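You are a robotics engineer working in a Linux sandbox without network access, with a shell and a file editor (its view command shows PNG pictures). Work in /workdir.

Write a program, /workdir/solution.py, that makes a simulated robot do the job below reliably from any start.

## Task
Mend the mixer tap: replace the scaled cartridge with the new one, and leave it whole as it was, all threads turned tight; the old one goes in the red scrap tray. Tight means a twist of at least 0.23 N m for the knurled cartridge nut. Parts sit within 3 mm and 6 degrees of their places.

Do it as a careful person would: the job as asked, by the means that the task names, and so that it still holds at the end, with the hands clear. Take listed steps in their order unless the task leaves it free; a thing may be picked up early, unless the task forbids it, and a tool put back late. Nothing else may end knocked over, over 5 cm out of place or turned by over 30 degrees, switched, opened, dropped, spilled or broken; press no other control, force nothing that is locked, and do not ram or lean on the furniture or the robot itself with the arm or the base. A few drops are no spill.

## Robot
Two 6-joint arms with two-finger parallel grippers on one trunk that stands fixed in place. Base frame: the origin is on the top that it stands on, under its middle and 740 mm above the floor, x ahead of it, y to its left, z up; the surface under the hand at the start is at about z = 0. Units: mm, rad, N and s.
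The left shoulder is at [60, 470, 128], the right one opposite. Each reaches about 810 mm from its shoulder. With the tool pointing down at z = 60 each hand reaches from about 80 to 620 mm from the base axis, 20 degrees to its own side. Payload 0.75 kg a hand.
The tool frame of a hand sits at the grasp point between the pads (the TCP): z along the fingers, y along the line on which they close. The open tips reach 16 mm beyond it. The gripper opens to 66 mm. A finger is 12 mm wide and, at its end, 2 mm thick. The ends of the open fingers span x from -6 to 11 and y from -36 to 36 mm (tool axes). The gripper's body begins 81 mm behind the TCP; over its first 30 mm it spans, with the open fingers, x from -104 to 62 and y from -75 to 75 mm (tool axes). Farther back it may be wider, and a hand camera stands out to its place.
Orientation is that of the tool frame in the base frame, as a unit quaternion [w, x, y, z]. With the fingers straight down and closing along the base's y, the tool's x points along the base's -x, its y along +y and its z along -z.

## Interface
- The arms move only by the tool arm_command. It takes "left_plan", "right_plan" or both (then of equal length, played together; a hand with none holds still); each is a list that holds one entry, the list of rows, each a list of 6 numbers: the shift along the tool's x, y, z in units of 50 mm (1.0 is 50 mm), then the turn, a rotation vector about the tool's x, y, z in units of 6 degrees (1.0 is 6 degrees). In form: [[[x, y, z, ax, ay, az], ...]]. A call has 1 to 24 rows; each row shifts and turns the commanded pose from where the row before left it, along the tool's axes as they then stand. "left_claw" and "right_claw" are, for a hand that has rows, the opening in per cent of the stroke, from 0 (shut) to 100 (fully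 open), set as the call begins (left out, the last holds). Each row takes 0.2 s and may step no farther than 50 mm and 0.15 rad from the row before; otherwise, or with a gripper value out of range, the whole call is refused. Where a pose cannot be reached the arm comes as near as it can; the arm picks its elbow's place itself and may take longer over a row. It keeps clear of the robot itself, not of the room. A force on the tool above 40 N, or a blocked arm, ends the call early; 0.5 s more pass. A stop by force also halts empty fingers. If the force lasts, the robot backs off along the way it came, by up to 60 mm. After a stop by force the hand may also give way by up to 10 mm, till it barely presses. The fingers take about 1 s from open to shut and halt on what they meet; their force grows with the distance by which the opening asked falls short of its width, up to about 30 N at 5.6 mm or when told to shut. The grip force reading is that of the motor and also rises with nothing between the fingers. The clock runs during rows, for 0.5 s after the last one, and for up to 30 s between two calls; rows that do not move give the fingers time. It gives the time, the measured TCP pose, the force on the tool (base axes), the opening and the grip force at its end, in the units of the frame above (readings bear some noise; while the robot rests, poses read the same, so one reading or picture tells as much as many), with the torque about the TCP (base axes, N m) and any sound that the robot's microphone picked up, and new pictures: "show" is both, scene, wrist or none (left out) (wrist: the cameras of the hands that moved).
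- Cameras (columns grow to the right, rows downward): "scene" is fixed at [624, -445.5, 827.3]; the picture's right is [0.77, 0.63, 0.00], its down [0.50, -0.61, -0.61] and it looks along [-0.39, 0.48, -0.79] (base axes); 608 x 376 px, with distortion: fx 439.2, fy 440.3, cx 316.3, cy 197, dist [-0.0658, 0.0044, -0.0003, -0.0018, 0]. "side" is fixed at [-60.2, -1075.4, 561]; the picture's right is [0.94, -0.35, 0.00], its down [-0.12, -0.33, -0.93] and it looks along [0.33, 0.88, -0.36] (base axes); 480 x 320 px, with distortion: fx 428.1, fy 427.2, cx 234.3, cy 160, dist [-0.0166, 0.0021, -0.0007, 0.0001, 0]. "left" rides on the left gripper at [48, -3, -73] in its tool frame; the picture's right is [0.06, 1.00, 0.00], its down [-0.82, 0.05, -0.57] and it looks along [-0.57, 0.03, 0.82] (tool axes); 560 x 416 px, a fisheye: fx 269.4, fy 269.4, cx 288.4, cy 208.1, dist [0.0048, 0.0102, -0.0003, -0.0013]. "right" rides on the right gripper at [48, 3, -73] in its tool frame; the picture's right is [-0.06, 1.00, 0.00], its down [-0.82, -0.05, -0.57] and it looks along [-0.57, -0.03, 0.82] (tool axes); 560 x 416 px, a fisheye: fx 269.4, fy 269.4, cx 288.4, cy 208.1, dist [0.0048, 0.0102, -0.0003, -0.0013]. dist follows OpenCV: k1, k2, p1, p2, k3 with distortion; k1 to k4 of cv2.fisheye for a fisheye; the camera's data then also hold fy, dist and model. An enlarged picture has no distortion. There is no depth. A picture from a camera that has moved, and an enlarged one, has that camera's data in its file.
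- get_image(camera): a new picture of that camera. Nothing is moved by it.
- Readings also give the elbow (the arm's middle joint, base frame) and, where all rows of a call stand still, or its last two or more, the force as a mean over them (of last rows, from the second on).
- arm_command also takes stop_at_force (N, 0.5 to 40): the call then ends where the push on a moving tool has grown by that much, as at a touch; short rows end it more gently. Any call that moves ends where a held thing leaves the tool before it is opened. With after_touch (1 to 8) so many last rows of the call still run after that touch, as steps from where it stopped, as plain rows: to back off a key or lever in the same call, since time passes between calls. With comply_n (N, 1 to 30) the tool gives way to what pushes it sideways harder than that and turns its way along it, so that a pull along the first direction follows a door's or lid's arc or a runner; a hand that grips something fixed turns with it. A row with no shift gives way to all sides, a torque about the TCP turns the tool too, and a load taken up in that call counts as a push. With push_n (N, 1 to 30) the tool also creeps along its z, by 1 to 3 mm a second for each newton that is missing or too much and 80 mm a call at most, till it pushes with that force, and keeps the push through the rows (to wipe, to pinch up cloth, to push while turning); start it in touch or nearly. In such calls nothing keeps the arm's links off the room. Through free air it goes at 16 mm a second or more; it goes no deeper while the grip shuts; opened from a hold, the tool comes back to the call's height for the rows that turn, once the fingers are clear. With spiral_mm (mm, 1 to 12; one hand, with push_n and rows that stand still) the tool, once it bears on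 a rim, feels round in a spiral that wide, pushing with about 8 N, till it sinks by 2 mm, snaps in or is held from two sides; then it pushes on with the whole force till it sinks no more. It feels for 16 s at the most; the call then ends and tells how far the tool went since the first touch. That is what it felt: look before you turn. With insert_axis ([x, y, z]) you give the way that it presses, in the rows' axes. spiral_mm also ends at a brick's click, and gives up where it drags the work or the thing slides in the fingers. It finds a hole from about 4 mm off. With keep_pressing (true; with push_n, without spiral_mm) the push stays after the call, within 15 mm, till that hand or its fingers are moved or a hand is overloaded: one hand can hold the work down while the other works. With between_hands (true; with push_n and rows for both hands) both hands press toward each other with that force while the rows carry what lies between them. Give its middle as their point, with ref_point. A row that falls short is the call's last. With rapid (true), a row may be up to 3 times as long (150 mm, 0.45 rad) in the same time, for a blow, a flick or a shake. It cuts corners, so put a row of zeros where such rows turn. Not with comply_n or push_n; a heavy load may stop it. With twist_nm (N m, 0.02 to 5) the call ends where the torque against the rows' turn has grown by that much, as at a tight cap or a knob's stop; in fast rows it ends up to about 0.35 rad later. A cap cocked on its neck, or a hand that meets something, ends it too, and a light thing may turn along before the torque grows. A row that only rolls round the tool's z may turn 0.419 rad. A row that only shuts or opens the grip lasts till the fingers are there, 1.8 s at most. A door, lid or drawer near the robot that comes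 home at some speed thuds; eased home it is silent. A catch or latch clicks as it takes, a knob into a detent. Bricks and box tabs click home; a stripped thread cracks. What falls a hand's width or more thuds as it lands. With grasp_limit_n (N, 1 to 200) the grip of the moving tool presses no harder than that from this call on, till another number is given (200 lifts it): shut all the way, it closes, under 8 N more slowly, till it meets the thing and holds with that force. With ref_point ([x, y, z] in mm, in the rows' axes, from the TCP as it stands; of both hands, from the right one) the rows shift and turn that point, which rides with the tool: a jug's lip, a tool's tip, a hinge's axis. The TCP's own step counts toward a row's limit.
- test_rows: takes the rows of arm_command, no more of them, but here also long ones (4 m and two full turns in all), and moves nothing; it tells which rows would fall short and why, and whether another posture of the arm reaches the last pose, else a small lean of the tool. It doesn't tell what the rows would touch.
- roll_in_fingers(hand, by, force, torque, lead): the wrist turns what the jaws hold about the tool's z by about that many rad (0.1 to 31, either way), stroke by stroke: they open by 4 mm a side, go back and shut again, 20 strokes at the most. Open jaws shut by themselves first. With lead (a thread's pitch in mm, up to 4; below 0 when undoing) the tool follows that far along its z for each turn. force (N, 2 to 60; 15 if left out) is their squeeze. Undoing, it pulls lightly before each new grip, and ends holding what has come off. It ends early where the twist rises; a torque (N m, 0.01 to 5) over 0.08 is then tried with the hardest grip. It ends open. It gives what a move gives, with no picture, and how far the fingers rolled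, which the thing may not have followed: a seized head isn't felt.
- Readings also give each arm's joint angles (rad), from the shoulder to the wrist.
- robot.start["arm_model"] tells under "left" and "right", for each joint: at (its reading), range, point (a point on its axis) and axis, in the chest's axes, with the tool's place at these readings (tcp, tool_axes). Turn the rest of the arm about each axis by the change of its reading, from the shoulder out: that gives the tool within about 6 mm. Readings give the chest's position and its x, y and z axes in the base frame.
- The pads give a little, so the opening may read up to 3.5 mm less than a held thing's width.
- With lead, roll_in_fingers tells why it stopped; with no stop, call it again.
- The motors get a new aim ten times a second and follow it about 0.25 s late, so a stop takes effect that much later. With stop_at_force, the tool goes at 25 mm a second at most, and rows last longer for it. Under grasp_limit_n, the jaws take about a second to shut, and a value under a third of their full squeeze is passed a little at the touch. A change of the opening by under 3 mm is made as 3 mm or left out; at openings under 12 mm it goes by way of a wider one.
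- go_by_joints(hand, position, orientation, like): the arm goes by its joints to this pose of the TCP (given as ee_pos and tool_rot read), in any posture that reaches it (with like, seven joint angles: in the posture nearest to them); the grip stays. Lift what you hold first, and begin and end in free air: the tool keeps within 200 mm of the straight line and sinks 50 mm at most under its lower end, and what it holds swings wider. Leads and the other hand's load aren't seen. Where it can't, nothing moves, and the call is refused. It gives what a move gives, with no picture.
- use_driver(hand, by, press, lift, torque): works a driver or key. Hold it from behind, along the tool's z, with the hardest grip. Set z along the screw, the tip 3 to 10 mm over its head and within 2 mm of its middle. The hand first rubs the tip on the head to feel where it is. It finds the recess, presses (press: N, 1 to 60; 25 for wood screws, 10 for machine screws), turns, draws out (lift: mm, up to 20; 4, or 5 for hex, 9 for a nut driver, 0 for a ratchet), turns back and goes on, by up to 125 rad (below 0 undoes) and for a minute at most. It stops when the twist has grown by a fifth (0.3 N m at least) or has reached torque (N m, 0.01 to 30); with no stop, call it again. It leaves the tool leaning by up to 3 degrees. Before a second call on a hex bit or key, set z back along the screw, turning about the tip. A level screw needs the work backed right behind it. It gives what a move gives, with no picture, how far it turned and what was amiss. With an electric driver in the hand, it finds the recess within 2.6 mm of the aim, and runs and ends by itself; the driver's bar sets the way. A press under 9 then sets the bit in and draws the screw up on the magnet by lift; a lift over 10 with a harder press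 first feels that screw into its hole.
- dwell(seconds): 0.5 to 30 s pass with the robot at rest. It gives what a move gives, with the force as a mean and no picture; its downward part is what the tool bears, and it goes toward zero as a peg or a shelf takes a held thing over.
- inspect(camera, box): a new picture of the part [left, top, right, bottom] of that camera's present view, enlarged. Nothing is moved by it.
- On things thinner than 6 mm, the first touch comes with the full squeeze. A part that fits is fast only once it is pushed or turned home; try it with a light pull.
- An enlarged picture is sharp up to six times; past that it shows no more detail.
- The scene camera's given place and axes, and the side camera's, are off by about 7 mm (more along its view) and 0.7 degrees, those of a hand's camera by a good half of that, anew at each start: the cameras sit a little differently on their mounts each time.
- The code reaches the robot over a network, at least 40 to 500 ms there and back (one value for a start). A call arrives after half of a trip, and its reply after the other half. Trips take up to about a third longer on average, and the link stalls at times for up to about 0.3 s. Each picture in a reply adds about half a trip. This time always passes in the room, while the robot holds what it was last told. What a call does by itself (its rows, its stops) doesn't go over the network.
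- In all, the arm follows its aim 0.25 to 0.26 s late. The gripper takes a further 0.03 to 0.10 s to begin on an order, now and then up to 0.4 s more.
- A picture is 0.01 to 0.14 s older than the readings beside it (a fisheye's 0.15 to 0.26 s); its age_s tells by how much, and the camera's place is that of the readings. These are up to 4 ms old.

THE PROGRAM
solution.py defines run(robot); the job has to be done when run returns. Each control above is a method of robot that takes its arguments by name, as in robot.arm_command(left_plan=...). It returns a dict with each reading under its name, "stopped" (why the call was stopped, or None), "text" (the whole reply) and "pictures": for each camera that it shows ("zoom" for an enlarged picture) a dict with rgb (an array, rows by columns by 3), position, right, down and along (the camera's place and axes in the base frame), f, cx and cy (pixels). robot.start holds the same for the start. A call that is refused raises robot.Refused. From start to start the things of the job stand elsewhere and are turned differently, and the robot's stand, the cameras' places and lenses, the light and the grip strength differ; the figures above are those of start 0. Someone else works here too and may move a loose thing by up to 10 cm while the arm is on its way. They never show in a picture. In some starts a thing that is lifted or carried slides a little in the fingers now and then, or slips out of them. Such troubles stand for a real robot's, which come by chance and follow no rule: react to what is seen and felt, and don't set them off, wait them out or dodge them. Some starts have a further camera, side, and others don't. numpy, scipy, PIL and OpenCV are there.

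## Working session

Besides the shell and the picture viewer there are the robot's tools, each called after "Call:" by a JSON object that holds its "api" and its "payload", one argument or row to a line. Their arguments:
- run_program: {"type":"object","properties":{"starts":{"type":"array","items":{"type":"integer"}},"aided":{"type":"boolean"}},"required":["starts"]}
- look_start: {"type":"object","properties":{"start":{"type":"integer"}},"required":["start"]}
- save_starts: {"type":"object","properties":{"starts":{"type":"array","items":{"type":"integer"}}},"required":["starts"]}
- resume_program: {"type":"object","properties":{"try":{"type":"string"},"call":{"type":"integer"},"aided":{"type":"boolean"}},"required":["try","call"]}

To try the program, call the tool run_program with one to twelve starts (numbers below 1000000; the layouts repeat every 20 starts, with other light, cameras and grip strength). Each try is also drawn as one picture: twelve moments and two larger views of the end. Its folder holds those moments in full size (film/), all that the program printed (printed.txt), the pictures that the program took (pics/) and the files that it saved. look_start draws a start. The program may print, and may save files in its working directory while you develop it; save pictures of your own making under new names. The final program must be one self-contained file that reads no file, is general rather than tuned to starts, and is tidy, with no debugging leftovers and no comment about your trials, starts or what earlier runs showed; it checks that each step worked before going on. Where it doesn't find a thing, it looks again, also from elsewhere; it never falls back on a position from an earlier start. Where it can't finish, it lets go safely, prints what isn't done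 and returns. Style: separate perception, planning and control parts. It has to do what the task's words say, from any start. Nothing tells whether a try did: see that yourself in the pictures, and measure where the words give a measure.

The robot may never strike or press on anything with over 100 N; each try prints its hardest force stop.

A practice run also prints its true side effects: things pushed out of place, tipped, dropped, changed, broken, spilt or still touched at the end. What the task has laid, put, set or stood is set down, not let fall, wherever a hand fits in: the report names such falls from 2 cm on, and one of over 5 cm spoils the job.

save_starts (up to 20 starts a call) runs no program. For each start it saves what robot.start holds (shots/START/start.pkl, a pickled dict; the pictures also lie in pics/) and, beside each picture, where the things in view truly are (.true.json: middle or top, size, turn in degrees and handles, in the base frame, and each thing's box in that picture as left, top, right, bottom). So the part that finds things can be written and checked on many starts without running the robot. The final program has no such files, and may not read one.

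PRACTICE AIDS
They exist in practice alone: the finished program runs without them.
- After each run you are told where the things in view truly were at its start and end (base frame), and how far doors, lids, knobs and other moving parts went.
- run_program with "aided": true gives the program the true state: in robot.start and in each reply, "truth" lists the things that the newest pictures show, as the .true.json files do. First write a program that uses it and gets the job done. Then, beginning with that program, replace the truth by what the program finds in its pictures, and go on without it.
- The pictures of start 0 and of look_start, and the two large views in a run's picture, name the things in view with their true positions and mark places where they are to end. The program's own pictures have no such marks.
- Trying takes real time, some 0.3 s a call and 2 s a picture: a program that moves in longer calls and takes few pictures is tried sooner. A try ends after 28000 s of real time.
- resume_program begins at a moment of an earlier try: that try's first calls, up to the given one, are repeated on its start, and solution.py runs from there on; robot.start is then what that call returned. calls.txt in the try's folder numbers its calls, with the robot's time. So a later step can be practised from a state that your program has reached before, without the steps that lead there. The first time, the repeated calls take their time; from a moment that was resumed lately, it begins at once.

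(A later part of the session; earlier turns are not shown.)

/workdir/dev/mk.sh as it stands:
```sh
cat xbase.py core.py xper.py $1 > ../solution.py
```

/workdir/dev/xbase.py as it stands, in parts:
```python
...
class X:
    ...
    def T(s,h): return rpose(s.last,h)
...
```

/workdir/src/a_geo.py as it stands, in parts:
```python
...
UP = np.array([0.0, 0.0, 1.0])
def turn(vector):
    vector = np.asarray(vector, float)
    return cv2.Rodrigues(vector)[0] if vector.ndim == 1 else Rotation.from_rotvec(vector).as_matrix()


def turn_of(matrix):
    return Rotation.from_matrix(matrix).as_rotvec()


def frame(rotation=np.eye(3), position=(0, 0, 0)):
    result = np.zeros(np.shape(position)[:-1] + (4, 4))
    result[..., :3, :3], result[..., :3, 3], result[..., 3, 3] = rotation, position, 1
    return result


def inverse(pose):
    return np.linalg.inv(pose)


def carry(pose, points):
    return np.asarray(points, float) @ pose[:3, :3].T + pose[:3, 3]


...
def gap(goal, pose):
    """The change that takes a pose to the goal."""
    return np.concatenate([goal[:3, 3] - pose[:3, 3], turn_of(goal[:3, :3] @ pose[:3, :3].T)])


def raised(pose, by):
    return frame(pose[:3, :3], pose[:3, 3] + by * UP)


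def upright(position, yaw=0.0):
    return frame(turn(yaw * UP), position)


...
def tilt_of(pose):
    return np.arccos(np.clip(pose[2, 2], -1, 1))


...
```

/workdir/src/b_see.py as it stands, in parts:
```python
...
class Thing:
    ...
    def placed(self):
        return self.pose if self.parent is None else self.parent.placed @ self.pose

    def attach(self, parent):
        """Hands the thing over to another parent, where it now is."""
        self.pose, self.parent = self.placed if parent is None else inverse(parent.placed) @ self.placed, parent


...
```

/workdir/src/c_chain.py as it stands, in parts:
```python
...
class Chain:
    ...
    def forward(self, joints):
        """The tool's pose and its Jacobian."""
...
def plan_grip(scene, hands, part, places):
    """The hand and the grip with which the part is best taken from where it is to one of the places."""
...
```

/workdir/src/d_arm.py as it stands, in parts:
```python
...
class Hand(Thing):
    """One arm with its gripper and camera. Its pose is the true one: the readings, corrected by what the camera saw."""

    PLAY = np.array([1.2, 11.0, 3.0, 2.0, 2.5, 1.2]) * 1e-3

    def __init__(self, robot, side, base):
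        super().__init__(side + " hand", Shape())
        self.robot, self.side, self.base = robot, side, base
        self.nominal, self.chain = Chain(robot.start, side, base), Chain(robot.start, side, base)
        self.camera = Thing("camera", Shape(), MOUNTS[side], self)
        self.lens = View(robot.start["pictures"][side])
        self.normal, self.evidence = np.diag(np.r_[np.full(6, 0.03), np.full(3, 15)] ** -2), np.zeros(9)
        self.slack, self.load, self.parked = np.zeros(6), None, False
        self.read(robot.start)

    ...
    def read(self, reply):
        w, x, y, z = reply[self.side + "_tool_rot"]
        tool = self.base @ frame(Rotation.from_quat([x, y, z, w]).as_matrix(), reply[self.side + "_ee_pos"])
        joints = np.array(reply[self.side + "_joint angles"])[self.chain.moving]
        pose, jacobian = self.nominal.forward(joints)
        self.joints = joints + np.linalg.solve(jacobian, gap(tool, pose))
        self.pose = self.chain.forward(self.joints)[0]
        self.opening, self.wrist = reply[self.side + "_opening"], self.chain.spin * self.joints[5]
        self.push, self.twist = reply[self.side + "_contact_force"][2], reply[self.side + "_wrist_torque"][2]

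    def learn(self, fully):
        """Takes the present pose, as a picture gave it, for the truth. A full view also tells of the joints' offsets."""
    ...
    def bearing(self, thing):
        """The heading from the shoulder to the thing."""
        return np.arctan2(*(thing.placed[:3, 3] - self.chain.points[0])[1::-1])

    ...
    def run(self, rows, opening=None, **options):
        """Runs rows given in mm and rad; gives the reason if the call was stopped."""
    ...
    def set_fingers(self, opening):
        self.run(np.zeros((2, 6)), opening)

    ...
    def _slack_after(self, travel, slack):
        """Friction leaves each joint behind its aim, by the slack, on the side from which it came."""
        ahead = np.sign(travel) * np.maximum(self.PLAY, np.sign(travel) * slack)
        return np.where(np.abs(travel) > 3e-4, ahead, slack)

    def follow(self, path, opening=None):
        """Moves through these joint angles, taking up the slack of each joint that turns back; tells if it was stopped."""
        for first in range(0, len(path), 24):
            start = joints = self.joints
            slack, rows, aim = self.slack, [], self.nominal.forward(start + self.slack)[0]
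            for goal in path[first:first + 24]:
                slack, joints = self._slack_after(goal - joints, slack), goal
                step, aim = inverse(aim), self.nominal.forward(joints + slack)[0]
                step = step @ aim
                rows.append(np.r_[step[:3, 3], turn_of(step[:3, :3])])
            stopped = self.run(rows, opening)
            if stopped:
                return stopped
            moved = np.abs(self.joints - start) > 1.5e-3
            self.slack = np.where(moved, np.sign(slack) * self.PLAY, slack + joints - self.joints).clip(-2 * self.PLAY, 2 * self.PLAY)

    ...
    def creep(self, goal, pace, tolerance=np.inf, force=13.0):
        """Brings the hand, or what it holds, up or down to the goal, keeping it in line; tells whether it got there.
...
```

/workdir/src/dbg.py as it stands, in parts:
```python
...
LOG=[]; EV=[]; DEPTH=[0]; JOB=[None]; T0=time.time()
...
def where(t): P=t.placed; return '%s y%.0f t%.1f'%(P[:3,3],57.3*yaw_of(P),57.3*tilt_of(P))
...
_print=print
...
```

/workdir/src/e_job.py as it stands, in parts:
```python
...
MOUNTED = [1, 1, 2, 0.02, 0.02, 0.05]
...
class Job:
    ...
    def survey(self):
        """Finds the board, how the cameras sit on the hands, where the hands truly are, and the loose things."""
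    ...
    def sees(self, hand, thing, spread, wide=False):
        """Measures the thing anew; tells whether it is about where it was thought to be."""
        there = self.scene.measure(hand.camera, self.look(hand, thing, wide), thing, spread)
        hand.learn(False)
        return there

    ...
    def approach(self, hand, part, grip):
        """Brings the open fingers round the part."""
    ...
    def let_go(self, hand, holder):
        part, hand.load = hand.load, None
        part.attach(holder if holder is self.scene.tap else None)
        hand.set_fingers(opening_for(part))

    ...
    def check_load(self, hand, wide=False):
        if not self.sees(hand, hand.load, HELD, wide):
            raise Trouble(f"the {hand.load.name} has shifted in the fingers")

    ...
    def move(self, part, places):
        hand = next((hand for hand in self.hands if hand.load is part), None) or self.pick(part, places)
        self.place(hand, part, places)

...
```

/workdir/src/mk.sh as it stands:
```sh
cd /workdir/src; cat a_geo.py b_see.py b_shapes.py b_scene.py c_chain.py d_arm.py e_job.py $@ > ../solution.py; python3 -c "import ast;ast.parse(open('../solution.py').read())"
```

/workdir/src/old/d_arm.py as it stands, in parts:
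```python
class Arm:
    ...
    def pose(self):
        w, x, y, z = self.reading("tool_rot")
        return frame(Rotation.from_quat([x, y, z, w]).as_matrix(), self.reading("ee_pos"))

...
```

```bash
cd /workdir/src; cat e_job.py
```

```text
# ----------------------------------------------------------------------------------------------------------------------
# Control: the job
# ----------------------------------------------------------------------------------------------------------------------

STANDING = [3, 3, 0, 0, 0, 0.1]
MOUNTED = [1, 1, 2, 0.02, 0.02, 0.05]
THREADED = [0.3, 0.3, 1.5, 0, 0, 0]
HELD = [1.5, 0.5, 1.5, 0.01, 0.04, 0.02]


class Job:
    def __init__(self, robot):
        self.robot, self.scene, self.hands = robot, Scene(), []

    # Looking

    def survey(self):
        """Finds the board, how the cameras sit on the hands, where the hands truly are, and the loose things."""
        pictures, scene = self.robot.start["pictures"], self.scene
        board = find_board(View(pictures["scene"]))
        if board is None:
            raise Trouble("the work board is not in sight")
        self.hands = [Hand(self.robot, side, inverse(board)) for side in ("left", "right")]
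        for hand in self.hands:
            hand.camera.pose = find_mount(hand.lens, hand.side, hand.opening)
            view = hand.view(pictures[hand.side])
            scene.locate_anew(hand.camera, view)
            hand.learn(True)
        for thing in (scene.tray, scene.new):
            self.find(thing)

    def look(self, hand, focus=None, wide=True):
        """Takes pictures, an enlarged one if there is a thing to focus on, and corrects the hand's pose by them."""
        hand.settle()
        scene, views = self.scene, [hand.wide_view()] if wide else []
        if focus:
            views.append(hand.close_view(carry(focus.placed, 20 * UP), 100 if focus is scene.tray else 70))
        found = scene.locate(hand.camera, views, 3 if wide else 1.5)
        if wide and found[scene.board][0] < 0.6:
            found = scene.locate_anew(hand.camera, views[0])
        hand.learn(wide and found[scene.board][1] > 60)
        return views

    def sees(self, hand, thing, spread, wide=False):
        """Measures the thing anew; tells whether it is about where it was thought to be."""
        there = self.scene.measure(hand.camera, self.look(hand, thing, wide), thing, spread)
        hand.learn(False)
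        return there

    def seek(self, hand, thing):
        view = self.look(hand)[0]
        return any(self.scene.recognise(hand.camera, hand.close_view(place, 75 if thing.sides > 2 else 120), thing, place)
                   for place in self.scene.likely_places(hand.camera, view, thing))

    def seek_on_tap(self, hand, part):
        """Tells whether the part lies on the tap."""
        scene = self.scene
        self.travel(hand, pointing_down(carry(scene.tap.pose, 215 * UP), hand.bearing(scene.tap), 0.35))
        part.parent, part.pose = scene.tap, upright((part.seat + part.entry) / 2 * UP)
        scene.things.append(part)
        if self.sees(hand, part, [1.5, 1.5, 6, 0.05, 0.05, 0.3], wide=True):
            return True
        scene.forget(part)
        return False

    def find(self, thing):
        """Searches for a thing, first from where the hands are and then from elsewhere."""
        scene = self.scene
        scene.forget(thing)
        hands = sorted(self.hands, key=lambda hand: hand.parked)
        near_tap = isinstance(thing, Part) and thing.pose[2, 3] > 60 and np.hypot(*gap(thing.pose, scene.tap.pose)[:2]) < 30
        if near_tap and self.seek_on_tap(hands[0], thing):
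            return
        if any(self.seek(hand, thing) for hand in hands if not hand.parked):
            return
        for x, y, heading in ((-70, 130, 0), (-70, 260, 0), (0, 130, np.pi), (0, 260, np.pi)):
            for hand in hands:
                side = np.sign(hand.chain.points[0, 1])
                self.travel(hand, pointing_down([x, side * y, 200], heading - 0.6 * side))
                if self.seek(hand, thing):
                    return
        raise Fatal(f"the {thing.name} is nowhere to be seen")

    # Moving

    def park(self, hand):
        if not hand.parked:
            shoulder = hand.chain.points[0]
            goal = pointing_down([shoulder[0] + 220, shoulder[1] - 50 * np.sign(shoulder[1]), 240])
            hand.follow(plan_path(self.scene, hand, goal))
            hand.parked = True

    def travel(self, hand, goal, opening=None):
        for other in self.hands:
            if other is not hand:
                self.park(other)
        hand.parked = False
        stopped = hand.follow(plan_path(self.scene, hand, goal), opening)
        if stopped:
            raise Trouble(f"the {hand.name} was stopped on its way: {stopped}")

    def back_off(self, hand):
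        """Raises the hand till its fingers, and what they hold, are clear of what stands around."""
        others = [thing for thing in self.scene.things if thing is not hand.load]
        rise = next(by for by in range(0, 200, 5) if clearance(carry(raised(hand.pose, by), hand.outline()), others) > 20
                    and hand.pose[2, 3] + by > 80)
        if rise:
            hand.creep(raised((hand.load or hand).placed, rise), 12)

    def approach(self, hand, part, grip):
        """Brings the open fingers round the part."""
        def goal():
            return upright(part.placed[:3, 3], yaw_of(part.placed)) @ grip

        planned, spread = goal(), MOUNTED if part.parent is self.scene.tap else STANDING
        self.travel(hand, raised(planned, lift_from(part, part.parent, self.scene)), opening_for(part))
        for wide, height, pace, tolerance in ((True, 18, 20, 3), (False, 0, 6, 1.0)):
            if not self.sees(hand, part, spread, wide):
                self.scene.forget(part)
                raise Trouble(f"the {part.name} is not where it was")
            if np.abs(gap(goal(), planned) / np.repeat([12, 0.4], 3)).max() > 1:
                raise Trouble(f"the {part.name} has moved")
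            if not hand.creep(raised(goal(), height), pace, tolerance):
                raise Trouble(f"the fingers were held up on their way round the {part.name}")

    def pick(self, part, places):
        """Takes the part with a grip that suits one of the places, and lifts it clear."""
        scene = self.scene
        if part not in scene.things:
            self.find(part)
        hand, grip = plan_grip(scene, self.hands, part, places)
        self.approach(hand, part, grip)
        hand.set_fingers(0)
        if abs(hand.opening - part.width) > 2:
            raise Trouble(f"the fingers did not close squarely on the {part.name}")
        holder, start = part.parent, part.placed
        part.attach(hand)
        hand.load = part
        if holder is scene.tap and not hand.creep(raised(start, 6), 4, force=22 if part is scene.lever else 13):
            self.let_go(hand, holder)
            raise Trouble(f"the {part.name} does not come free")
        if not hand.creep(raised(start, lift_from(part, holder, scene)), 10 if holder is scene.tap else 30):
            raise Trouble(f"the {part.name} was held up as it was lifted")
        return hand

    def let_go(self, hand, holder):
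        part, hand.load = hand.load, None
        part.attach(holder if holder is self.scene.tap else None)
        hand.set_fingers(opening_for(part))

    def place(self, hand, part, places):
        """Carries the part to the best of the places and lets it go there."""
        scene = self.scene
        holder, pose = plan_place(scene, hand, part, inverse(part.pose), places)[1]
        lift = lift_from(part, holder, scene)
        self.travel(hand, raised(holder.placed @ pose, lift) @ inverse(part.pose))
        if holder is scene.tray and not self.sees(hand, holder, STANDING, wide=True):
            scene.forget(holder)
            raise Trouble("the scrap tray is not where it was")
        self.check_load(hand, wide=holder is not scene.tray)
        if holder is scene.tap:
            self.insert(hand, part, pose)
        else:
            hand.creep(raised(holder.placed @ pose, 14), 25)
            hand.creep(raised(holder.placed @ pose, -0.5), 6)
        self.let_go(hand, holder)
        hand.creep(raised(hand.pose, 18), 9)
        hand.creep(raised(hand.pose, lift - 18), 40)
        if not self.sees(hand, part, MOUNTED if holder is scene.tap else STANDING):
            scene.forget(part)
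            raise Trouble(f"the {part.name} does not stand where it was put")

    def check_load(self, hand, wide=False):
        if not self.sees(hand, hand.load, HELD, wide):
            raise Trouble(f"the {hand.load.name} has shifted in the fingers")

    def insert(self, hand, part, pose):
        """Lowers the held part onto the tap."""
        def goal(height):
            return self.scene.tap.placed @ raised(pose, height - part.seat)

        hand.creep(goal(part.entry + 10), 8)
        self.check_load(hand)
        hand.creep(goal(part.entry + 3), 3, 0.6)
        if not hand.creep(goal(part.rest + 0.5), 3):
            print("held up at", part.name, part.placed[2, 3])
            if part is not self.scene.lever or part.placed[2, 3] > part.entry - 3:
                hand.press(6, spiral_mm=3)
                print("spiral to", part.placed[2, 3])
        if part is self.scene.lever:
            for force in (12, 20, 28):
                hand.press(force)
                print("pressed to", part.placed[2, 3])
                if part.placed[2, 3] < part.seat + 1:
                    break

    def move(self, part, places):
        hand = next((hand for hand in self.hands if hand.load is part), None) or self.pick(part, places)
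        self.place(hand, part, places)

    # The steps

    def take_off(self, part):
        if part not in self.scene.things:
            self.find(part)
        if part.parent is not None:
            self.move(part, plan_spots(self.scene, self.hands, part))

    def put_on(self, part):
        self.move(part, [(self.scene.tap, upright(part.seat * UP, yaw)) for yaw in part.turns])
        if not part.sits():
            raise Trouble(f"the {part.name} does not sit in its place")
        part.pose = upright(part.rest * UP, yaw_of(part.pose))

    def scrap(self):
        scene = self.scene
        if scene.tray not in scene.things:
            self.find(scene.tray)
        self.move(scene.old, [(scene.tray, upright(TRAY_FLOOR * UP, yaw)) for yaw in scene.nut.turns])

    def nut_hand(self):
        """Brings the nearer hand over the nut, with its fingers straight down."""
        scene = self.scene
        hand = min(self.hands, key=lambda hand: np.linalg.norm((hand.chain.points[0] - scene.tap.pose[:3, 3])[:2]))
        self.travel(hand, pointing_down(carry(scene.tap.pose, 200 * UP), hand.bearing(scene.tap), 0.2), 66)
        self.sees(hand, scene.nut, THREADED, wide=True)
        self.travel(hand, pointing_down(carry(scene.tap.pose, 160 * UP), hand.bearing(scene.tap)))
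        return hand

    def grip_nut(self, hand, wrist, offset):
        """Grips the nut anew with the last joint at this angle, the nut's axis offset mm from that of the joint."""
        nut = self.scene.nut
        hand.roll(wrist - hand.wrist, 0.4)
        nut.pose = upright(nut.pose[2, 3] * UP)
        if not self.sees(hand, nut, THREADED, wide=True):
            raise Trouble("the nut is not to be seen on the tap")
        heading = yaw_of(hand.pose @ inverse(pointing_down((0, 0, 0))))
        hand.creep(upright(nut.placed[:3, 3]) @ grip_on(nut, heading, 0, np.array([offset, 0, PADS[2]])), 6, 0.6)
        hand.set_fingers(0)
        if abs(hand.opening - nut.width) > 2:
            raise Trouble("the fingers did not close on the nut")

    def leave_nut(self, hand):
        hand.set_fingers(66)
        hand.roll(-hand.wrist, 0.4)
        hand.creep(raised(hand.pose, 25), 15)

    def unscrew(self):
        hand, nut = self.nut_hand(), self.scene.nut
        self.grip_nut(hand, -0.2, PADS[0])
        hand.roll(0.4, 0.05)
        for _ in range(4):
            hand.set_fingers(54)
            self.grip_nut(hand, -2.7, 0.5)
            hand.roll(5.4, 0.25)
            nut.pose = upright(min(nut.pose[2, 3] + 1.3, nut.rest) * UP)
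        self.leave_nut(hand)

    def tighten(self):
        hand, nut = self.nut_hand(), self.scene.nut
        for _ in range(6):
            self.grip_nut(hand, 2.7, 0.5)
            stopped = hand.roll(-5.4, 0.1, twist_nm=0.12)
            nut.pose = upright(max(nut.pose[2, 3] - 1.3, nut.seat) * UP)
            hand.set_fingers(54)
            if stopped:
                break
        self.grip_nut(hand, 0.3, PADS[0])
        for _ in range(12):
            hand.roll(-0.025, 0.025)
            if abs(hand.twist) > 0.45:
                break
        self.leave_nut(hand)

    def recover(self):
        """Makes sure of what the hands hold, and brings them into free air."""
        for hand in self.hands:
            if hand.load and hand.opening < hand.load.width - 4:
                self.scene.forget(hand.load)
                hand.load = None
            if not hand.parked:
                if not hand.load:
                    hand.set_fingers(min(66, hand.opening + 25))
                self.back_off(hand)

    def attempt(self, step, *arguments):
        for _ in range(4):
            try:
                return step(*arguments)
            except Trouble as trouble:
                print("Trying again:", trouble)
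                self.recover()
        raise Fatal("too many tries")

    def run(self):
        scene = self.scene
        self.survey()
        self.attempt(self.take_off, scene.lever)
        self.attempt(self.take_off, scene.cover)
        self.attempt(self.unscrew)
        self.attempt(self.take_off, scene.nut)
        self.attempt(self.scrap)
        self.attempt(self.put_on, scene.new)
        self.attempt(self.put_on, scene.nut)
        self.attempt(self.tighten)
        self.attempt(self.put_on, scene.cover)
        self.attempt(self.put_on, scene.lever)
        for hand in self.hands:
            self.park(hand)


def run(robot):
    try:
        Job(robot).run()
    except (Trouble, Fatal) as trouble:
        print("Not done:", trouble)
```

```bash
cd /workdir/src; cat dbg.py t_lib.py x1.py k1.py fo.py tr.py sh.py; ls ../runs | tail -30
```

```text
import pickle, time, traceback, functools
np.set_printoptions(precision=1,suppress=True,linewidth=220)
LOG=[]; EV=[]; DEPTH=[0]; JOB=[None]; T0=time.time()
def pack(r):
    r=dict(r)
    if r.get('pictures'): r['pictures']={c:dict(p,rgb=cv2.imencode('.png',np.asarray(p['rgb']))[1]) for c,p in r['pictures'].items()}
    return r
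def state():
    j=JOB[0]
    if j is None: return None
    s=j.scene; S={t.name:(t.pose.copy(),t.parent and t.parent.name) for t in s.things}
    for h in j.hands: S[h.name]=(h.pose.copy(),h.camera.pose,h.opening)
    return S
class Spy:
    def __init__(s,robot): s._r=robot; s.start=robot.start; s.Refused=robot.Refused; LOG.append(('start',{},pack(robot.start),None))
    def __getattr__(s,name):
        def f(**k):
            st=state(); r=getattr(s._r,name)(**k); LOG.append((name,k,pack(r),st))
            x=extra(r) if name=='arm_command' else []
            if x: ev('  !! '+' | '.join(x)[:260])
            return r
        return f
def extra(r): return [l for l in r['text'].split('\n') if l and not l.startswith(('left_','right_','chest','clock','left joints','right joints','truth'))]
def ev(t): EV.append((len(LOG)-1,'  '*DEPTH[0]+t,state()))
def short(a):
    if isinstance(a,Thing): return a.name
    if isinstance(a,np.ndarray) and a.shape==(4,4): return '%s'%a[:3,3]
    if isinstance(a,(list,tuple,np.ndarray,View,Scene,Job)): return ''
    return '%.3g'%a if isinstance(a,float) else str(a)
def where(t): P=t.placed; return '%s y%.0f t%.1f'%(P[:3,3],57.3*yaw_of(P),57.3*tilt_of(P))
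def trace(cls,name,after=None,head=True):
    f=getattr(cls,name)
    @functools.wraps(f)
    def g(self,*a,**k):
        t=name+'('+','.join(x for x in map(short,a) if x)+')'
        if head: ev(t); DEPTH[0]+=1
        try: r=f(self,*a,**k)
        finally: DEPTH[0]-=head
        if after: ev(('= ' if head else t+' ')+after(self,r,*a,**k))
        return r
    setattr(cls,name,g)
for n in 'survey find pick place insert move approach unscrew tighten grip_nut press_home recover rescue feel_in'.split():
    if hasattr(Job,n): trace(Job,n)
trace(Job,'travel',lambda s,r,h,g,*a,**k:'miss %s q %s'%(gap(g,h.pose)*[1,1,1,57,57,57],np.array2string(h.joints,precision=2)),False)
trace(Hand,'set_fingers',lambda s,r,*a:'-> %.1f at %s'%(s.opening,s.pose[:3,3]),False)
trace(Hand,'press',lambda s,r,*a,**k:'%s %s'%(k,where(s.load or s)),False)
trace(Hand,'roll',lambda s,r,*a,**k:'q6 %.3f Tz %.2f at %s'%(s.joints[5],s.twist,s.pose[:3,3]),False)
trace(Scene,'recognise',lambda s,r,c,v,t,p:'%s %s'%(p,r),False)
_measure=Scene.measure
def measure(s,c,v,t,*a,**k):
    p=t.pose; r=_measure(s,c,v,t,*a,**k); ev('measure %s %.2f %s d%s'%(t.name,s.share,where(t),gap(t.pose,p)*[1,1,1,57,57,57])+(' inhand %s'%carry(t.pose,t.hold*UP) if isinstance(t.parent,Hand) else '')); return r
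Scene.measure=measure
_locate=Scene.locate
def locate(s,c,v,*a,**k):
    p=c.parent.pose; r=_locate(s,c,v,*a,**k); ev('locate %s b %.2f/%d t %.2f/%d d%s tap %s %.1f'%('W' if v[0].fisheye else 'z',*r[s.board],*r[s.tap],gap(c.parent.pose,p)*[1,1,1,57,57,57],s.tap.pose[:2,3],57.3*yaw_of(s.tap.pose))); return r
Scene.locate=locate
_creep,_follow,TRACK=Hand.creep,Hand.follow,[]
def follow(s,*a,**k): r=_follow(s,*a,**k); TRACK.append(((s.load or s).placed,s.push)); return r
def creep(s,goal,*a,**k):
    TRACK[:]=[((s.load or s).placed,s.push)]; r='exc'
    try: r=_creep(s,goal,*a,**k); return r
    finally: ev('creep %s %s: '%(goal[:3,3],r)+' '.join('%.1f/%.0f/%.1f%s'%(np.hypot(*g[:2]),-g[2],57*np.linalg.norm(g[3:]),'[F%.0f]'%f if abs(f)>9 else '') for g,f in((gap(goal,p),f) for p,f in TRACK)))
Hand.creep,Hand.follow=creep,follow
_init=Job.__init__
def init(s,robot): _init(s,robot); JOB[0]=s
Job.__init__=init
_print=print
def print(*a): ev('PRINT '+' '.join(map(str,a))); _print(len(LOG)-1,*a)
_run=run
def run(robot):
    try: _run(Spy(robot))
    except Exception: print(traceback.format_exc()[-1500:])
    finally:
        open('trace.txt','w').write('\n'.join('%d %s'%e[:2] for e in EV)+'\n'); pickle.dump((LOG,EV),open('log.pkl','wb'))
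        _print('calls',len(LOG),'pics',sum(1 for l in LOG if l[2].get('pictures')),'clock',[l[2]['clock'] for l in LOG if 'clock' in l[2]][-1],'real %.0f cpu %.0f'%(time.time()-T0,time.process_time()))
import sys,pickle,json,time,glob; sys.path.insert(0,'../dev')
exec(''.join(open('/workdir/src/'+f).read() for f in('a_geo.py','b_see.py','b_shapes.py','b_scene.py')))
from mont import mont
np.set_printoptions(precision=2,suppress=True,linewidth=200)
def overlay(pic,camera,targets,things,scale=1,gamma=.8,view=None):
    v=view or View(pic); im=cv2.resize(np.clip(255*(pic['rgb']/255)**gamma,0,255).astype(np.uint8),None,fx=scale,fy=scale,interpolation=cv2.INTER_CUBIC)
    for t in targets:
        for e,_ in visible_edges(t,camera,things):
            uv=v.project(carry(inverse(camera.placed)@t.placed,e[:,0]))
            for u in uv[v.shows(uv)]: cv2.circle(im,tuple(np.round(((u+.5)*scale-.5)*8).astype(int).tolist()),9,(0,255,0),-1,cv2.LINE_AA,3)
    return im
def start(s):
    S=pickle.load(open(f'../shots/{s}/start.pkl','rb')); T={}
    for c in S['pictures']:
        for t in json.load(open(f'../shots/{s}/pics/000_{c}.true.json'))['things']: T[t['name']]=t
    return S,T
def rpose(r,h): w,x,y,z=r[h+'_tool_rot']; return frame(Rotation.from_quat([x,y,z,w]).as_matrix(),r[h+'_ee_pos'])
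class Run:
    def __init__(s,name):
        a,b=(name.split('_')+['*'])[:2]; s.dir=sorted(glob.glob(f'/workdir/runs/{int(a):03d}_start{b}'))[0]
        s.LOG,s.EV=pickle.load(open(s.dir+'/log.pkl','rb'))
    def pic(s,i):
        c,p=list(s.LOG[i][2]['pictures'].items())[0]; return s.LOG[i][1].get('camera',c),dict(p,rgb=cv2.imdecode(p['rgb'],1))
    def state(s,i,after=True):
        """scene + camera as known after (or before) the work on picture i"""
        if after:
            j=i
            while j+1<len(s.LOG) and s.LOG[j+1][0]=='inspect' and s.LOG[j][0]=='get_image': j+=1
            E=[e for e in s.EV if e[0]==j and e[1].strip().startswith(('measure','locate'))]; S=E[-1][2] if E else s.LOG[i][3]
        else: S=s.LOG[i][3]
        sc=Scene(); N={t.name:t for t in vars(sc).values() if isinstance(t,Thing)}; cams={}
        for h in('left','right'):
            H=N[h+' hand']=Thing(h+' hand',Shape(),S[h+' hand'][0]); H.opening=S[h+' hand'][2]; cams[h]=Thing('camera',Shape(),S[h+' hand'][1],H)
        sc.things=[N[n] for n in S if not n.endswith('hand')]
        for t in sc.things: t.pose,t.parent=S[t.name][0],N.get(S[t.name][1])
        sc.N=N
        return sc,cams[s.LOG[i][1]['camera']]
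    def view(s,i,cam):
        v=View(s.pic(i)[1])
        for o in finger_outlines(cam.parent.opening): v.cover(carry(inverse(cam.pose),loop(o,3)[:,0]),0.012)
        return v
    def show(s,i,w=600,raw=False):
        sc,cam=s.state(i); p=s.pic(i)[1]
        return overlay(p,cam,[] if raw else sc.things,sc.things,w/p['rgb'].shape[1],view=s.view(i,cam))
    def truth(s,i):
        return {t['name']:t for t in s.LOG[i][2].get('truth',[])}

def ramp(hand,way,top,step=2.5,most=26,until=None):
    out=[]; z0=hand.pose[2,3]; n=0
    for n in range(1,most):
        st=hand.run([np.r_[way*step*hand.pose[2,:3],0,0,0],np.zeros(6),np.zeros(6)]); r=LOG[-1][2]
        t={x['name']:x for x in r.get('truth',[])}; L=t.get('mixer lever',{}); T=t.get('basin mixer tap',{})
        out.append('%.0f:%.1f'%(hand.push,hand.pose[2,3]-z0)+('<%s>'%r['heard'] if r.get('heard') else '')+('T' if T and T['foot_top_z'][1]>117 else '')+('STOP' if st else ''))
        if st or abs(hand.push)>top or (way>0 and hand.pose[2,3]-z0>6): break
    back=0 if st else n*step-way*(hand.pose[2,3]-z0)
    if back>3 and not (way>0 and hand.pose[2,3]-z0>6): hand.run(np.tile(np.r_[-way*(back-2)/4*hand.pose[2,:3],0,0,0],(4,1)))
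    hand.slack[:]=0
    _print('up' if way>0 else 'down',' '.join(out),L.get('foot_top_z'),L.get('tilt'))
def lev(): L=[x for x in LOG[-1][2]['truth'] if x['name']=='mixer lever']; return L and (L[0]['centre'],L[0]['foot_top_z'],L[0]['tilt'])
def jobrun(self):
    scene=self.scene; self.survey(); part=scene.lever
    hand,grip=plan_grip(scene,self.hands,part,[(scene.tap,part.pose)]); self.approach(hand,part,grip); hand.set_fingers(0); part.attach(hand); hand.load=part
    goal=lambda h:scene.tap.placed@upright(h*UP)
    for trial in range(2):
        ramp(hand,1,30)
        hand.creep(goal(166),8); self.check_load(hand); hand.creep(goal(162),3,0.6); hand.creep(goal(146.5),3); _print('in',where(part),lev())
        if trial==0: ramp(hand,-1,32)
    self.let_go(hand,scene.tap); _print('loose',lev()); hand.creep(raised(hand.pose,28),10); hand.set_fingers(0)
    tip=upright(carry(scene.tap.placed,168*UP))@frame(hand.pose[:3,:3])@frame(position=[-4,0,-16]); hand.creep(tip,4); ramp(hand,-1,32); hand.creep(raised(hand.pose,20),10); _print('pressed',lev())
    self.approach(hand,part,grip); hand.set_fingers(0); ramp(hand,1,30)
Job.run=jobrun
from t_lib import *
exec(open('c_chain.py').read())
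for n in ('26_16','26_11','26_3','26_5'):
    R=Run(n); S=R.LOG[0][2]; ch=Chain(S,'left',np.eye(4)); seq=[]; cur=[]
    for i,(name,k,r,_) in enumerate(R.LOG):
        if name=='arm_command' and 'left_plan' in k and len(k['left_plan'][0])==3 and not np.any(k['left_plan'][0][1]): cur.append(i)
        elif cur: seq.append(cur); cur=[]
    for cur in seq:
        if len(cur)<7: continue
        rows=[]; C=rpose(R.LOG[cur[0]-1][2],'left') if 'left_ee_pos' in R.LOG[cur[0]-1][2] else None; qc=None
        for i in cur:
            k,r=R.LOG[i][1:3]; C=C@frame(position=np.array(k['left_plan'][0][0][:3])*50)
            q=np.array(r['left_joint angles'])[ch.moving]; P,J=ch.forward(q); q=q+np.linalg.solve(J,gap(rpose(r,'left'),P)); dq=np.linalg.solve(J,gap(C,rpose(r,'left')))
            tau=-J.T@np.r_[np.array(r['left_contact_force'])*1e-3,r['left_wrist_torque']]; rows.append(np.r_[dq*1e3,tau,r['left_contact_force']])
        rows=np.array(rows); print(n,cur[0],'K',np.array([np.polyfit(rows[:,j]*1e-3,rows[:,6+j],1)[0] for j in range(6)]).round(0),'dq',rows[-1,:6].round(0),'F',rows[-1,12:])
        if n=='26_3' or (n=='26_5' and cur[0]>90): print(rows[:,[1,7,2,8,4,10,12,13,14]])
from t_lib import *
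for a in sys.argv[1:]:
    n,I=a.split(':'); R=Run(n); lo,hi=map(int,I.split('-'))
    for i in range(lo,min(hi+1,len(R.LOG))):
        name,k,r,_=R.LOG[i]
        if name!='arm_command': continue
        h='left' if 'left_plan' in k else 'right'; rows=np.array(k[h+'_plan'][0]); P=rpose(r,h)
        print(n,i,'cmd',P[:3,:3]@rows[:,:3].sum(0)*50,'pos',r[h+'_ee_pos'],'F',r[h+'_contact_force'],'T',r[h+'_wrist_torque'],'o',r[h+'_opening'],r['stopped'] or '',r.get('heard',''))
from t_lib import *
R=Run(sys.argv[1]); last=None
for i,l in enumerate(R.LOG):
    T=R.truth(i); t=[v for k,v in T.items() if sys.argv[2] in k]
    if t:
        t=t[0]; tap=T.get('basin mixer tap',{}); cur=(t['centre'],t['yaw'],t['tilt'],t['foot_top_z'],tap.get('yaw'))
        if cur!=last and i>=int(sys.argv[3]): print(i,*cur)
        last=cur
from t_lib import *
# usage: sh.py cols width run:i,i,ir run:i ...
cols=int(sys.argv[1]); w=int(sys.argv[2]); ims=[]; L=[]
for a in sys.argv[3:]:
    n,I=a.split(':'); R=Run(n); I=I.split(',')
    if I==['z']: I=[str(i) for i,l in enumerate(R.LOG) if l[0]=='inspect']
    ims+=[R.show(int(i.strip('r')),w,'r' in i) for i in I]; L+=[n+':'+i for i in I]
mont(ims,cols,w,labels=L)
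011_start16
011_start3
012_start16
012_start3
013_start16
014_start16
015_start16
016_start16
017_start16
018_start16
019_start16
020_start16
021_start16
022_start16
023_start0
023_start11
023_start13
023_start16
024_start0
024_start11
024_start13
024_start16
025_start0
025_start11
025_start13
025_start16
026_start11
026_start16
026_start3
026_start5
```

```bash
cd /workdir/src; python3 k1.py; for s in 16 11 3 5; do echo == $s; grep -v "stops so far" ../runs/026_start$s/printed.txt | cut -c1-400; done
```

```text
26_16 28 K [ 10. 236. 275.  84.  14.  12.] dq [ -0. -19.  -4.   0.  -1.   2.] F [-1.1  2.7 -7.7]
26_16 51 K [ -3. 265. 132.  -4. 143.  10.] dq [ -1.  63.  44.  -2. -14.  -4.] F [ 1.8 -5.9 35.6]
26_3 29 K [ 118.  117.  440.   50. -178.    8.] dq [  1.  -9. -15.  -2.   8.  -1.] F [-2.   3.1 -5.5]
[[  0.95  -1.28  -9.91  -2.8    8.96  -1.51  -5.2    9.3   -4.6 ]
 [  0.24  -5.   -16.83  -6.31  15.32  -2.53  -8.2   15.2  -13.1 ]
 [ -2.37  -5.55 -21.12  -6.3   18.13  -2.19  -7.8   13.9  -14.2 ]
 [ -6.76  -6.91 -22.14  -7.24  17.68  -2.32  -8.8   14.3  -17.  ]
 [-10.52  -7.79 -23.92  -8.01  17.61  -2.52  -8.9   15.8  -19.  ]
 [ -9.99  -2.68 -15.59  -2.35   7.2   -0.39  -2.5    4.    -6.8 ]
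 [ -9.3   -2.13 -15.33  -1.83   7.63  -0.26  -2.     3.1   -5.5 ]]
26_3 51 K [ 76. 236. 154.  49. 165.  15.] dq [ 4. 59. 39. -1. -9. -1.] F [ 3.9 -8.3 34.5]
[[  4.81   1.42   0.08   4.96   2.26   3.51   9.3  -17.8    5.4 ]
 [  9.25   1.77   1.21   4.47   1.05   2.8    7.4  -15.1    6.  ]
 [ 12.03   3.06   4.8    5.39  -1.01   2.9    7.9  -15.5    8.7 ]
 [ 15.32   3.51   7.31   5.3   -1.18   2.56   7.3  -13.9    9.5 ]
 [ 20.65   4.09   6.77   5.71  -0.35   2.63   7.3  -13.9   10.5 ]
 [ 23.02   5.27  10.97   6.02  -2.49   2.18   6.3  -12.5   13.  ]
 [ 27.2    5.41  12.01   6.21  -2.07   2.29   6.5  -12.6   13.2 ]
 [ 32.55   6.22  11.39   6.11   0.35   1.71   5.3  -10.2   14.7 ]
 [ 33.25   6.9   17.23   6.45  -3.38   1.63   5.5   -9.6   16.1 ]
 [ 39.89   7.75  14.58   7.02  -0.22   1.7    4.7  -10.    17.7 ]
 [ 43.81   8.53  16.31   7.28  -0.24   1.48   3.8   -9.3   19.3 ]
 [ 44.8    9.17  22.29   7.32  -4.39   1.16   4.2   -7.3   20.5 ]
 [ 47.65  10.23  25.57   7.85  -4.87   1.04   3.9   -6.7   22.6 ]
 [ 52.16  11.07  23.68   8.6   -1.86   1.27   4.7   -7.2   24.3 ]
 [ 50.5   11.05  28.97   8.41  -5.46   1.13   4.5   -6.3   24.1 ]
 [ 50.97  11.07  29.69   8.39  -5.15   1.1    3.8   -6.5   24.1 ]
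 [ 49.68  11.33  32.4    8.3   -6.55   0.86   3.6   -5.4   24.6 ]
 [ 53.64  12.59  32.59   9.95  -5.08   1.56   5.2   -8.8   27.6 ]
 [ 55.07  14.16  38.53  10.75  -9.62   1.37   5.3   -7.9   30.9 ]
 [ 59.28  15.81  39.37  11.7   -9.     1.24   3.9   -8.3   34.5 ]]
26_5 32 K [ 191.  276.  218.   50. -200.    4.] dq [ -0. -15.  -8.  -0.   4.  -5.] F [ 0.6  0.7 -6.5]
26_5 54 K [ 86. 262. 141.  21. 109.  13.] dq [  2.  52.  36.   2. -17.  -3.] F [ 3.7 -4.9 32.4]
26_5 100 K [ 16. 364. 115. -22.  89.   2.] dq [  7.  28.  51.   2. -27.  13.] F [-9.2 14.5 33.2]
[[ -1.07   4.86  10.76   1.08  -8.23  -2.04  -5.3    6.     9.8 ]
 [  0.22   6.01  17.45   2.12 -10.62  -1.71  -3.3    5.2   12.3 ]
 [  2.44   8.15  22.23   4.04  -9.01  -1.07  -2.6    2.3   16.8 ]
 [  4.9    8.7   25.63   3.37 -10.65  -2.01  -4.7    6.6   17.4 ]
 [ 10.97   9.57  21.12   4.15  -9.38  -1.74  -3.8    5.9   19.2 ]
 [ 13.96  10.44  23.96   4.38 -10.96  -2.01  -6.     6.3   20.8 ]
 [ 16.88  11.3   26.86   4.59 -11.11  -2.28  -7.     7.6   22.3 ]
 [ 17.78  12.11  32.96   4.84 -15.18  -2.49  -5.8    9.6   23.8 ]
 [ 20.91  13.2   34.99   5.25 -17.5   -2.72  -6.8   10.4   25.9 ]
 [ 21.53  13.59  32.66   5.38 -15.76  -2.8   -6.6   11.1   26.7 ]
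 [ 21.92  12.68  37.68   4.02 -16.99  -3.47  -9.4   13.9   24.3 ]
 [ 19.83  13.62  44.73   4.93 -21.95  -3.15  -9.    12.3   26.4 ]
 [ 19.91  13.7   41.4    5.05 -21.54  -3.04  -8.2   12.4   26.6 ]
 [ 20.28  13.75  41.47   5.42 -21.97  -2.72  -7.4   11.    26.9 ]
 [ 22.22  15.55  45.7    6.48 -23.84  -2.73  -8.6   10.6   30.5 ]
 [ 28.59  16.27  42.44   7.19 -19.9   -2.45  -7.2   10.2   32.  ]
 [ 28.02  17.02  51.35   6.6  -26.76  -3.41  -9.2   14.5   33.2 ]]
== 16
up -4:0.0 -10:-0.0 -15:0.1 -17:0.3T -17:0.4T -21:0.9T -22:1.6T -8:8.9<pop> [152.0, 176.0] 2
in [ -0.4  -0.3 146.7] y-0 t1.3 ([290.0, 30.0, 158.0], [147.0, 170.0], 1)
down 3:-0.4 4:-0.5 4:-0.4 8:-0.5 9:-0.5 10:-0.7 10:-0.7 14:-0.9 15:-1.0 16:-1.1 18:-1.2 19:-1.2 20:-1.6 22:-1.9 22:-3.3 21:-6.3 23:-7.4 22:-9.5 24:-10.9 28:-11.0 29:-11.0 32:-11.0 36:-11.0 [146.0, 168.0] 0
up -8:0.9 -7:3.3 -6:6.0 [161.0, 187.0] 2
81 Not done: the lever has shifted in the fingers
calls 82 pics 13 clock 116.9 real 161 cpu 5
== 11
up -0:0.0 -5:-0.0 -11:-0.0 -14:0.1 -15:0.0 -18:0.4 -20:0.5 -24:0.9T -24:1.2T -8:6.8<pop> [149.0, 174.0] 2
in [ -0.4   0.6 146.9] y0 t2.3 ([192.0, -22.0, 158.0], [145.0, 171.0], 3)
down 7:-0.1 9:-0.1 9:-0.4 10:-0.6 13:-0.8 15:-0.9 16:-1.0 18:-1.1 18:-1.2 21:-1.3 22:-1.9 25:-2.5 25:-3.2 24:-5.9<snap> 24:-7.8 24:-9.7 28:-11.1 31:-11.1 35:-11.0 [145.0, 167.0] 0
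up -14:0.2T -16:0.4T -19:1.1T -20:1.3T -23:2.2T -24:2.8T -26:3.3T -27:4.3T -28:6.2T [145.0, 170.0] 2
86 Not done: the lever has shifted in the fingers
calls 87 pics 14 clock 117.7 real 160 cpu 5
== 3
up -5:0.0 -13:0.1 -14:-0.0 -17:0.0 -19:0.2 -7:5.5<pop> -6:8.4 [153.0, 176.0] 0
in [  0.2   0.4 146.6] y0 t0.4 ([241.0, 30.0, 158.0], [146.0, 169.0], 1)
down 5:-0.1 6:-0.1 9:-0.1 10:-0.2 10:-0.2 13:-0.3 13:-0.4 15:-0.4 16:-0.8 18:-0.8 19:-0.8 20:-1.0 23:-1.0 24:-1.8 24:-3.5 24:-5.5 25:-7.8 28:-8.2 31:-8.2 34:-8.3 [146.0, 168.0] 0
up -8:2.5 -6:6.1 [158.0, 183.0] 3
79 Not done: the lever has shifted in the fingers
calls 80 pics 13 clock 118.1 real 155 cpu 5
== 5
up -5:0.1 -7:0.1 -5:0.2 -11:0.3 -14:0.7T -16:1.0T -15:1.8T -6:9.7<pop> [153.0, 177.0] 1
in [  0.3  -0.5 146.1] y-0 t0.4 ([291.0, 31.0, 158.0], [146.0, 169.0], 1)
down 7:-0.0 8:-0.1 9:-0.1 11:-0.3 12:-0.3 14:-0.4 16:-0.5 17:-1.0 18:-1.0 20:-1.2 21:-1.4 24:-1.5 24:-2.7 26:-3.5 27:-4.5 29:-4.6 32:-4.7 [146.0, 168.0] 0
up -9:1.5 -10:3.3 -10:6.8 [152.0, 178.0] 3
in [  0.8  -0.1 147.4] y-0 t2.1 ([290.0, 32.0, 160.0], [148.0, 172.0], 1)
loose ([291.0, 31.0, 157.0], [146.0, 168.0], 0)
down 10:0.2T 12:0.4T 17:0.5T 17:0.3T 19:-0.5T 21:-0.5T 22:-0.6T 24:-0.8T 26:-1.1T 27:-4.0T 24:-4.7<snap>T 26:-6.1T 27:-9.6T 27:-11.9T 30:-12.1T 32:-12.3 33:-12.4 [145.0, 167.0] 0
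pressed ([296.0, 30.0, 157.0], [145.0, 168.0], 0)
up -3:0.0 -14:0.1 -17:0.8T -18:1.5T -23:2.1T -25:2.3T -7:10.7<pop> [152.0, 179.0] 3
calls 141 pics 16 clock 201.2 real 276 cpu 5
```

View /workdir/start0/pics/000_scene.png

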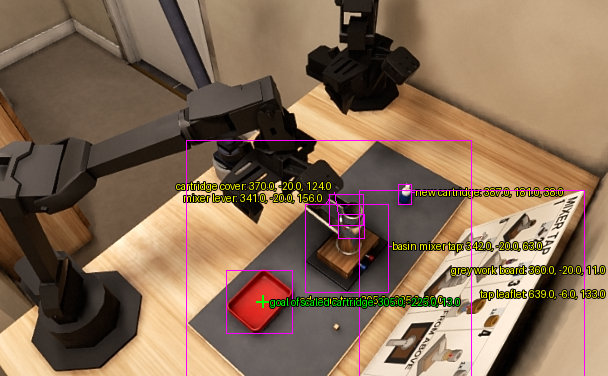

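```bash
cd /workdir/src; python3 - <<'E'
import re
s=open('d_arm.py').read()
s=s.replace('''    PLAY = np.array([1.2, 11.0, 3.0, 2.0, 2.5, 1.2]) * 1e-3
''','''    PLAY = np.array([1.2, 11.0, 3.0, 2.0, 2.5, 1.2]) * 1e-3
    STIFFNESS = np.array([100, 240, 170, 50, 150, 12]) * 1e3
''')
s=s.replace('''        self.slack, self.load, self.parked = np.zeros(6), None, False
''','''        self.slack, self.load, self.parked, self.heard = np.zeros(6), None, False, ""
''')
s=s.replace('''        self.push, self.twist = reply[self.side + "_contact_force"][2], reply[self.side + "_wrist_torque"][2]
''','''        self.push, self.twist = reply[self.side + "_contact_force"][2], reply[self.side + "_wrist_torque"][2]
        self.heard += str(reply.get("heard") or "")
''')
s=s.replace('''    def follow(self, path, opening=None):
        """Moves through these joint angles, taking up the slack of each joint that turns back; tells if it was stopped."""
        for first in range(0, len(path), 24):
            start = joints = self.joints
            slack, rows, aim = self.slack, [], self.nominal.forward(start + self.slack)[0]
            for goal in path[first:first + 24]:
                slack, joints = self._slack_after(goal - joints, slack), goal
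                step, aim = inverse(aim), self.nominal.forward(joints + slack)[0]
                step = step @ aim
                rows.append(np.r_[step[:3, 3], turn_of(step[:3, :3])])
            stopped = self.run(rows, opening)
''','''    def _aim_at(self, aims, opening=None):
        poses = [self.nominal.forward(aim)[0] for aim in [self.joints + self.slack, *aims]]
        moves = [inverse(before) @ after for before, after in zip(poses, poses[1:])]
        return self.run([np.r_[move[:3, 3], turn_of(move[:3, :3])] for move in moves], opening)

    def bear(self, force):
        """Sets the joints' aims off from where they stand, so that the hand bears straight up with this force."""
        torques = force * self.chain.forward(self.joints)[1][2]
        aim, last = self.joints + torques / self.STIFFNESS + np.tanh(torques / 500) * self.PLAY, self.joints + self.slack
        stopped = self._aim_at(np.linspace(last, aim, 3 + int(np.abs(aim - last).sum() / 0.04))[1:])
        if not stopped:
            self.slack = aim - self.joints
        return stopped

    def follow(self, path, opening=None):
        """Moves through these joint angles, taking up the slack of each joint that turns back; tells if it was stopped."""
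        for first in range(0, len(path), 24):
            start = joints = self.joints
            slack, aims = self.slack, []
            for goal in path[first:first + 24]:
                slack, joints = self._slack_after(goal - joints, slack), goal
                aims.append(joints + slack)
            stopped = self._aim_at(aims, opening)
''')
open('d_arm.py','w').write(s)
E
cat > x2.py <<'E'

def tru():
    t={x['name']:x for x in LOG[-1][2].get('truth',[])}; return t.get('mixer lever',{}),t.get('basin mixer tap',{})
def ramp(hand,forces,sound,far):
    out=[]; P0=hand.pose; b=hand.bearing(JOB[0].scene.tap); Rb=turn(-b*UP); hand.heard=''; T0=tru()[1]
    for f in forces:
        st=hand.bear(f); r=LOG[-1][2]; L,T=tru(); F=Rb@hand.base[:3,:3]@np.array(r[hand.side+'_contact_force']); d=Rb@gap(hand.pose,P0)[:3]
        out.append('%d:(%.0f %.0f %.0f|%.1f %.1f)'%(f,*F,d[0],d[2])+('<%s>'%r['heard'] if r.get('heard') else '')+('T' if T and T['foot_top_z'][1]>117 else '')+('STOP' if st else ''))
        if st or sound in hand.heard or abs(d[2])>far: break
    hand.bear(0); L,T=tru()
    _print(hand.side,'lean %.0f'%(180-57.3*tilt_of(hand.pose)),' '.join(out),L.get('foot_top_z'),L.get('tilt'),'tap',T0.get('centre'),T.get('centre'))
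def jobrun(self):
    scene=self.scene; self.survey(); part=scene.lever
    hand,grip=plan_grip(scene,self.hands,part,[(scene.tap,part.pose)]); self.approach(hand,part,grip); hand.set_fingers(0); part.attach(hand); hand.load=part
    goal=lambda h:scene.tap.placed@upright(h*UP)
    ramp(hand,range(6,32,2),'pop',8)
    hand.creep(goal(166),8); self.check_load(hand); hand.creep(goal(162),3,0.6); hand.creep(goal(146.5),3)
    self.let_go(hand,scene.tap); hand.creep(raised(hand.pose,34),12); self.sees(hand,part,MOUNTED); hand.set_fingers(0); _print('loose',tru()[0].get('foot_top_z'),where(part))
    tip=upright(carry(scene.tap.placed,171*UP))@frame(hand.pose[:3,:3])@frame(position=[-4,0,-16.5]); hand.creep(tip,6,1.0)
    ramp(hand,range(-4,-36,-2),'snap',12); hand.creep(raised(hand.pose,25),15); hand.set_fingers(66); self.sees(hand,part,MOUNTED); _print('pressed',where(part))
Job.run=jobrun
E
sh mk.sh dbg.py x2.py
```

```text
(no output)
```

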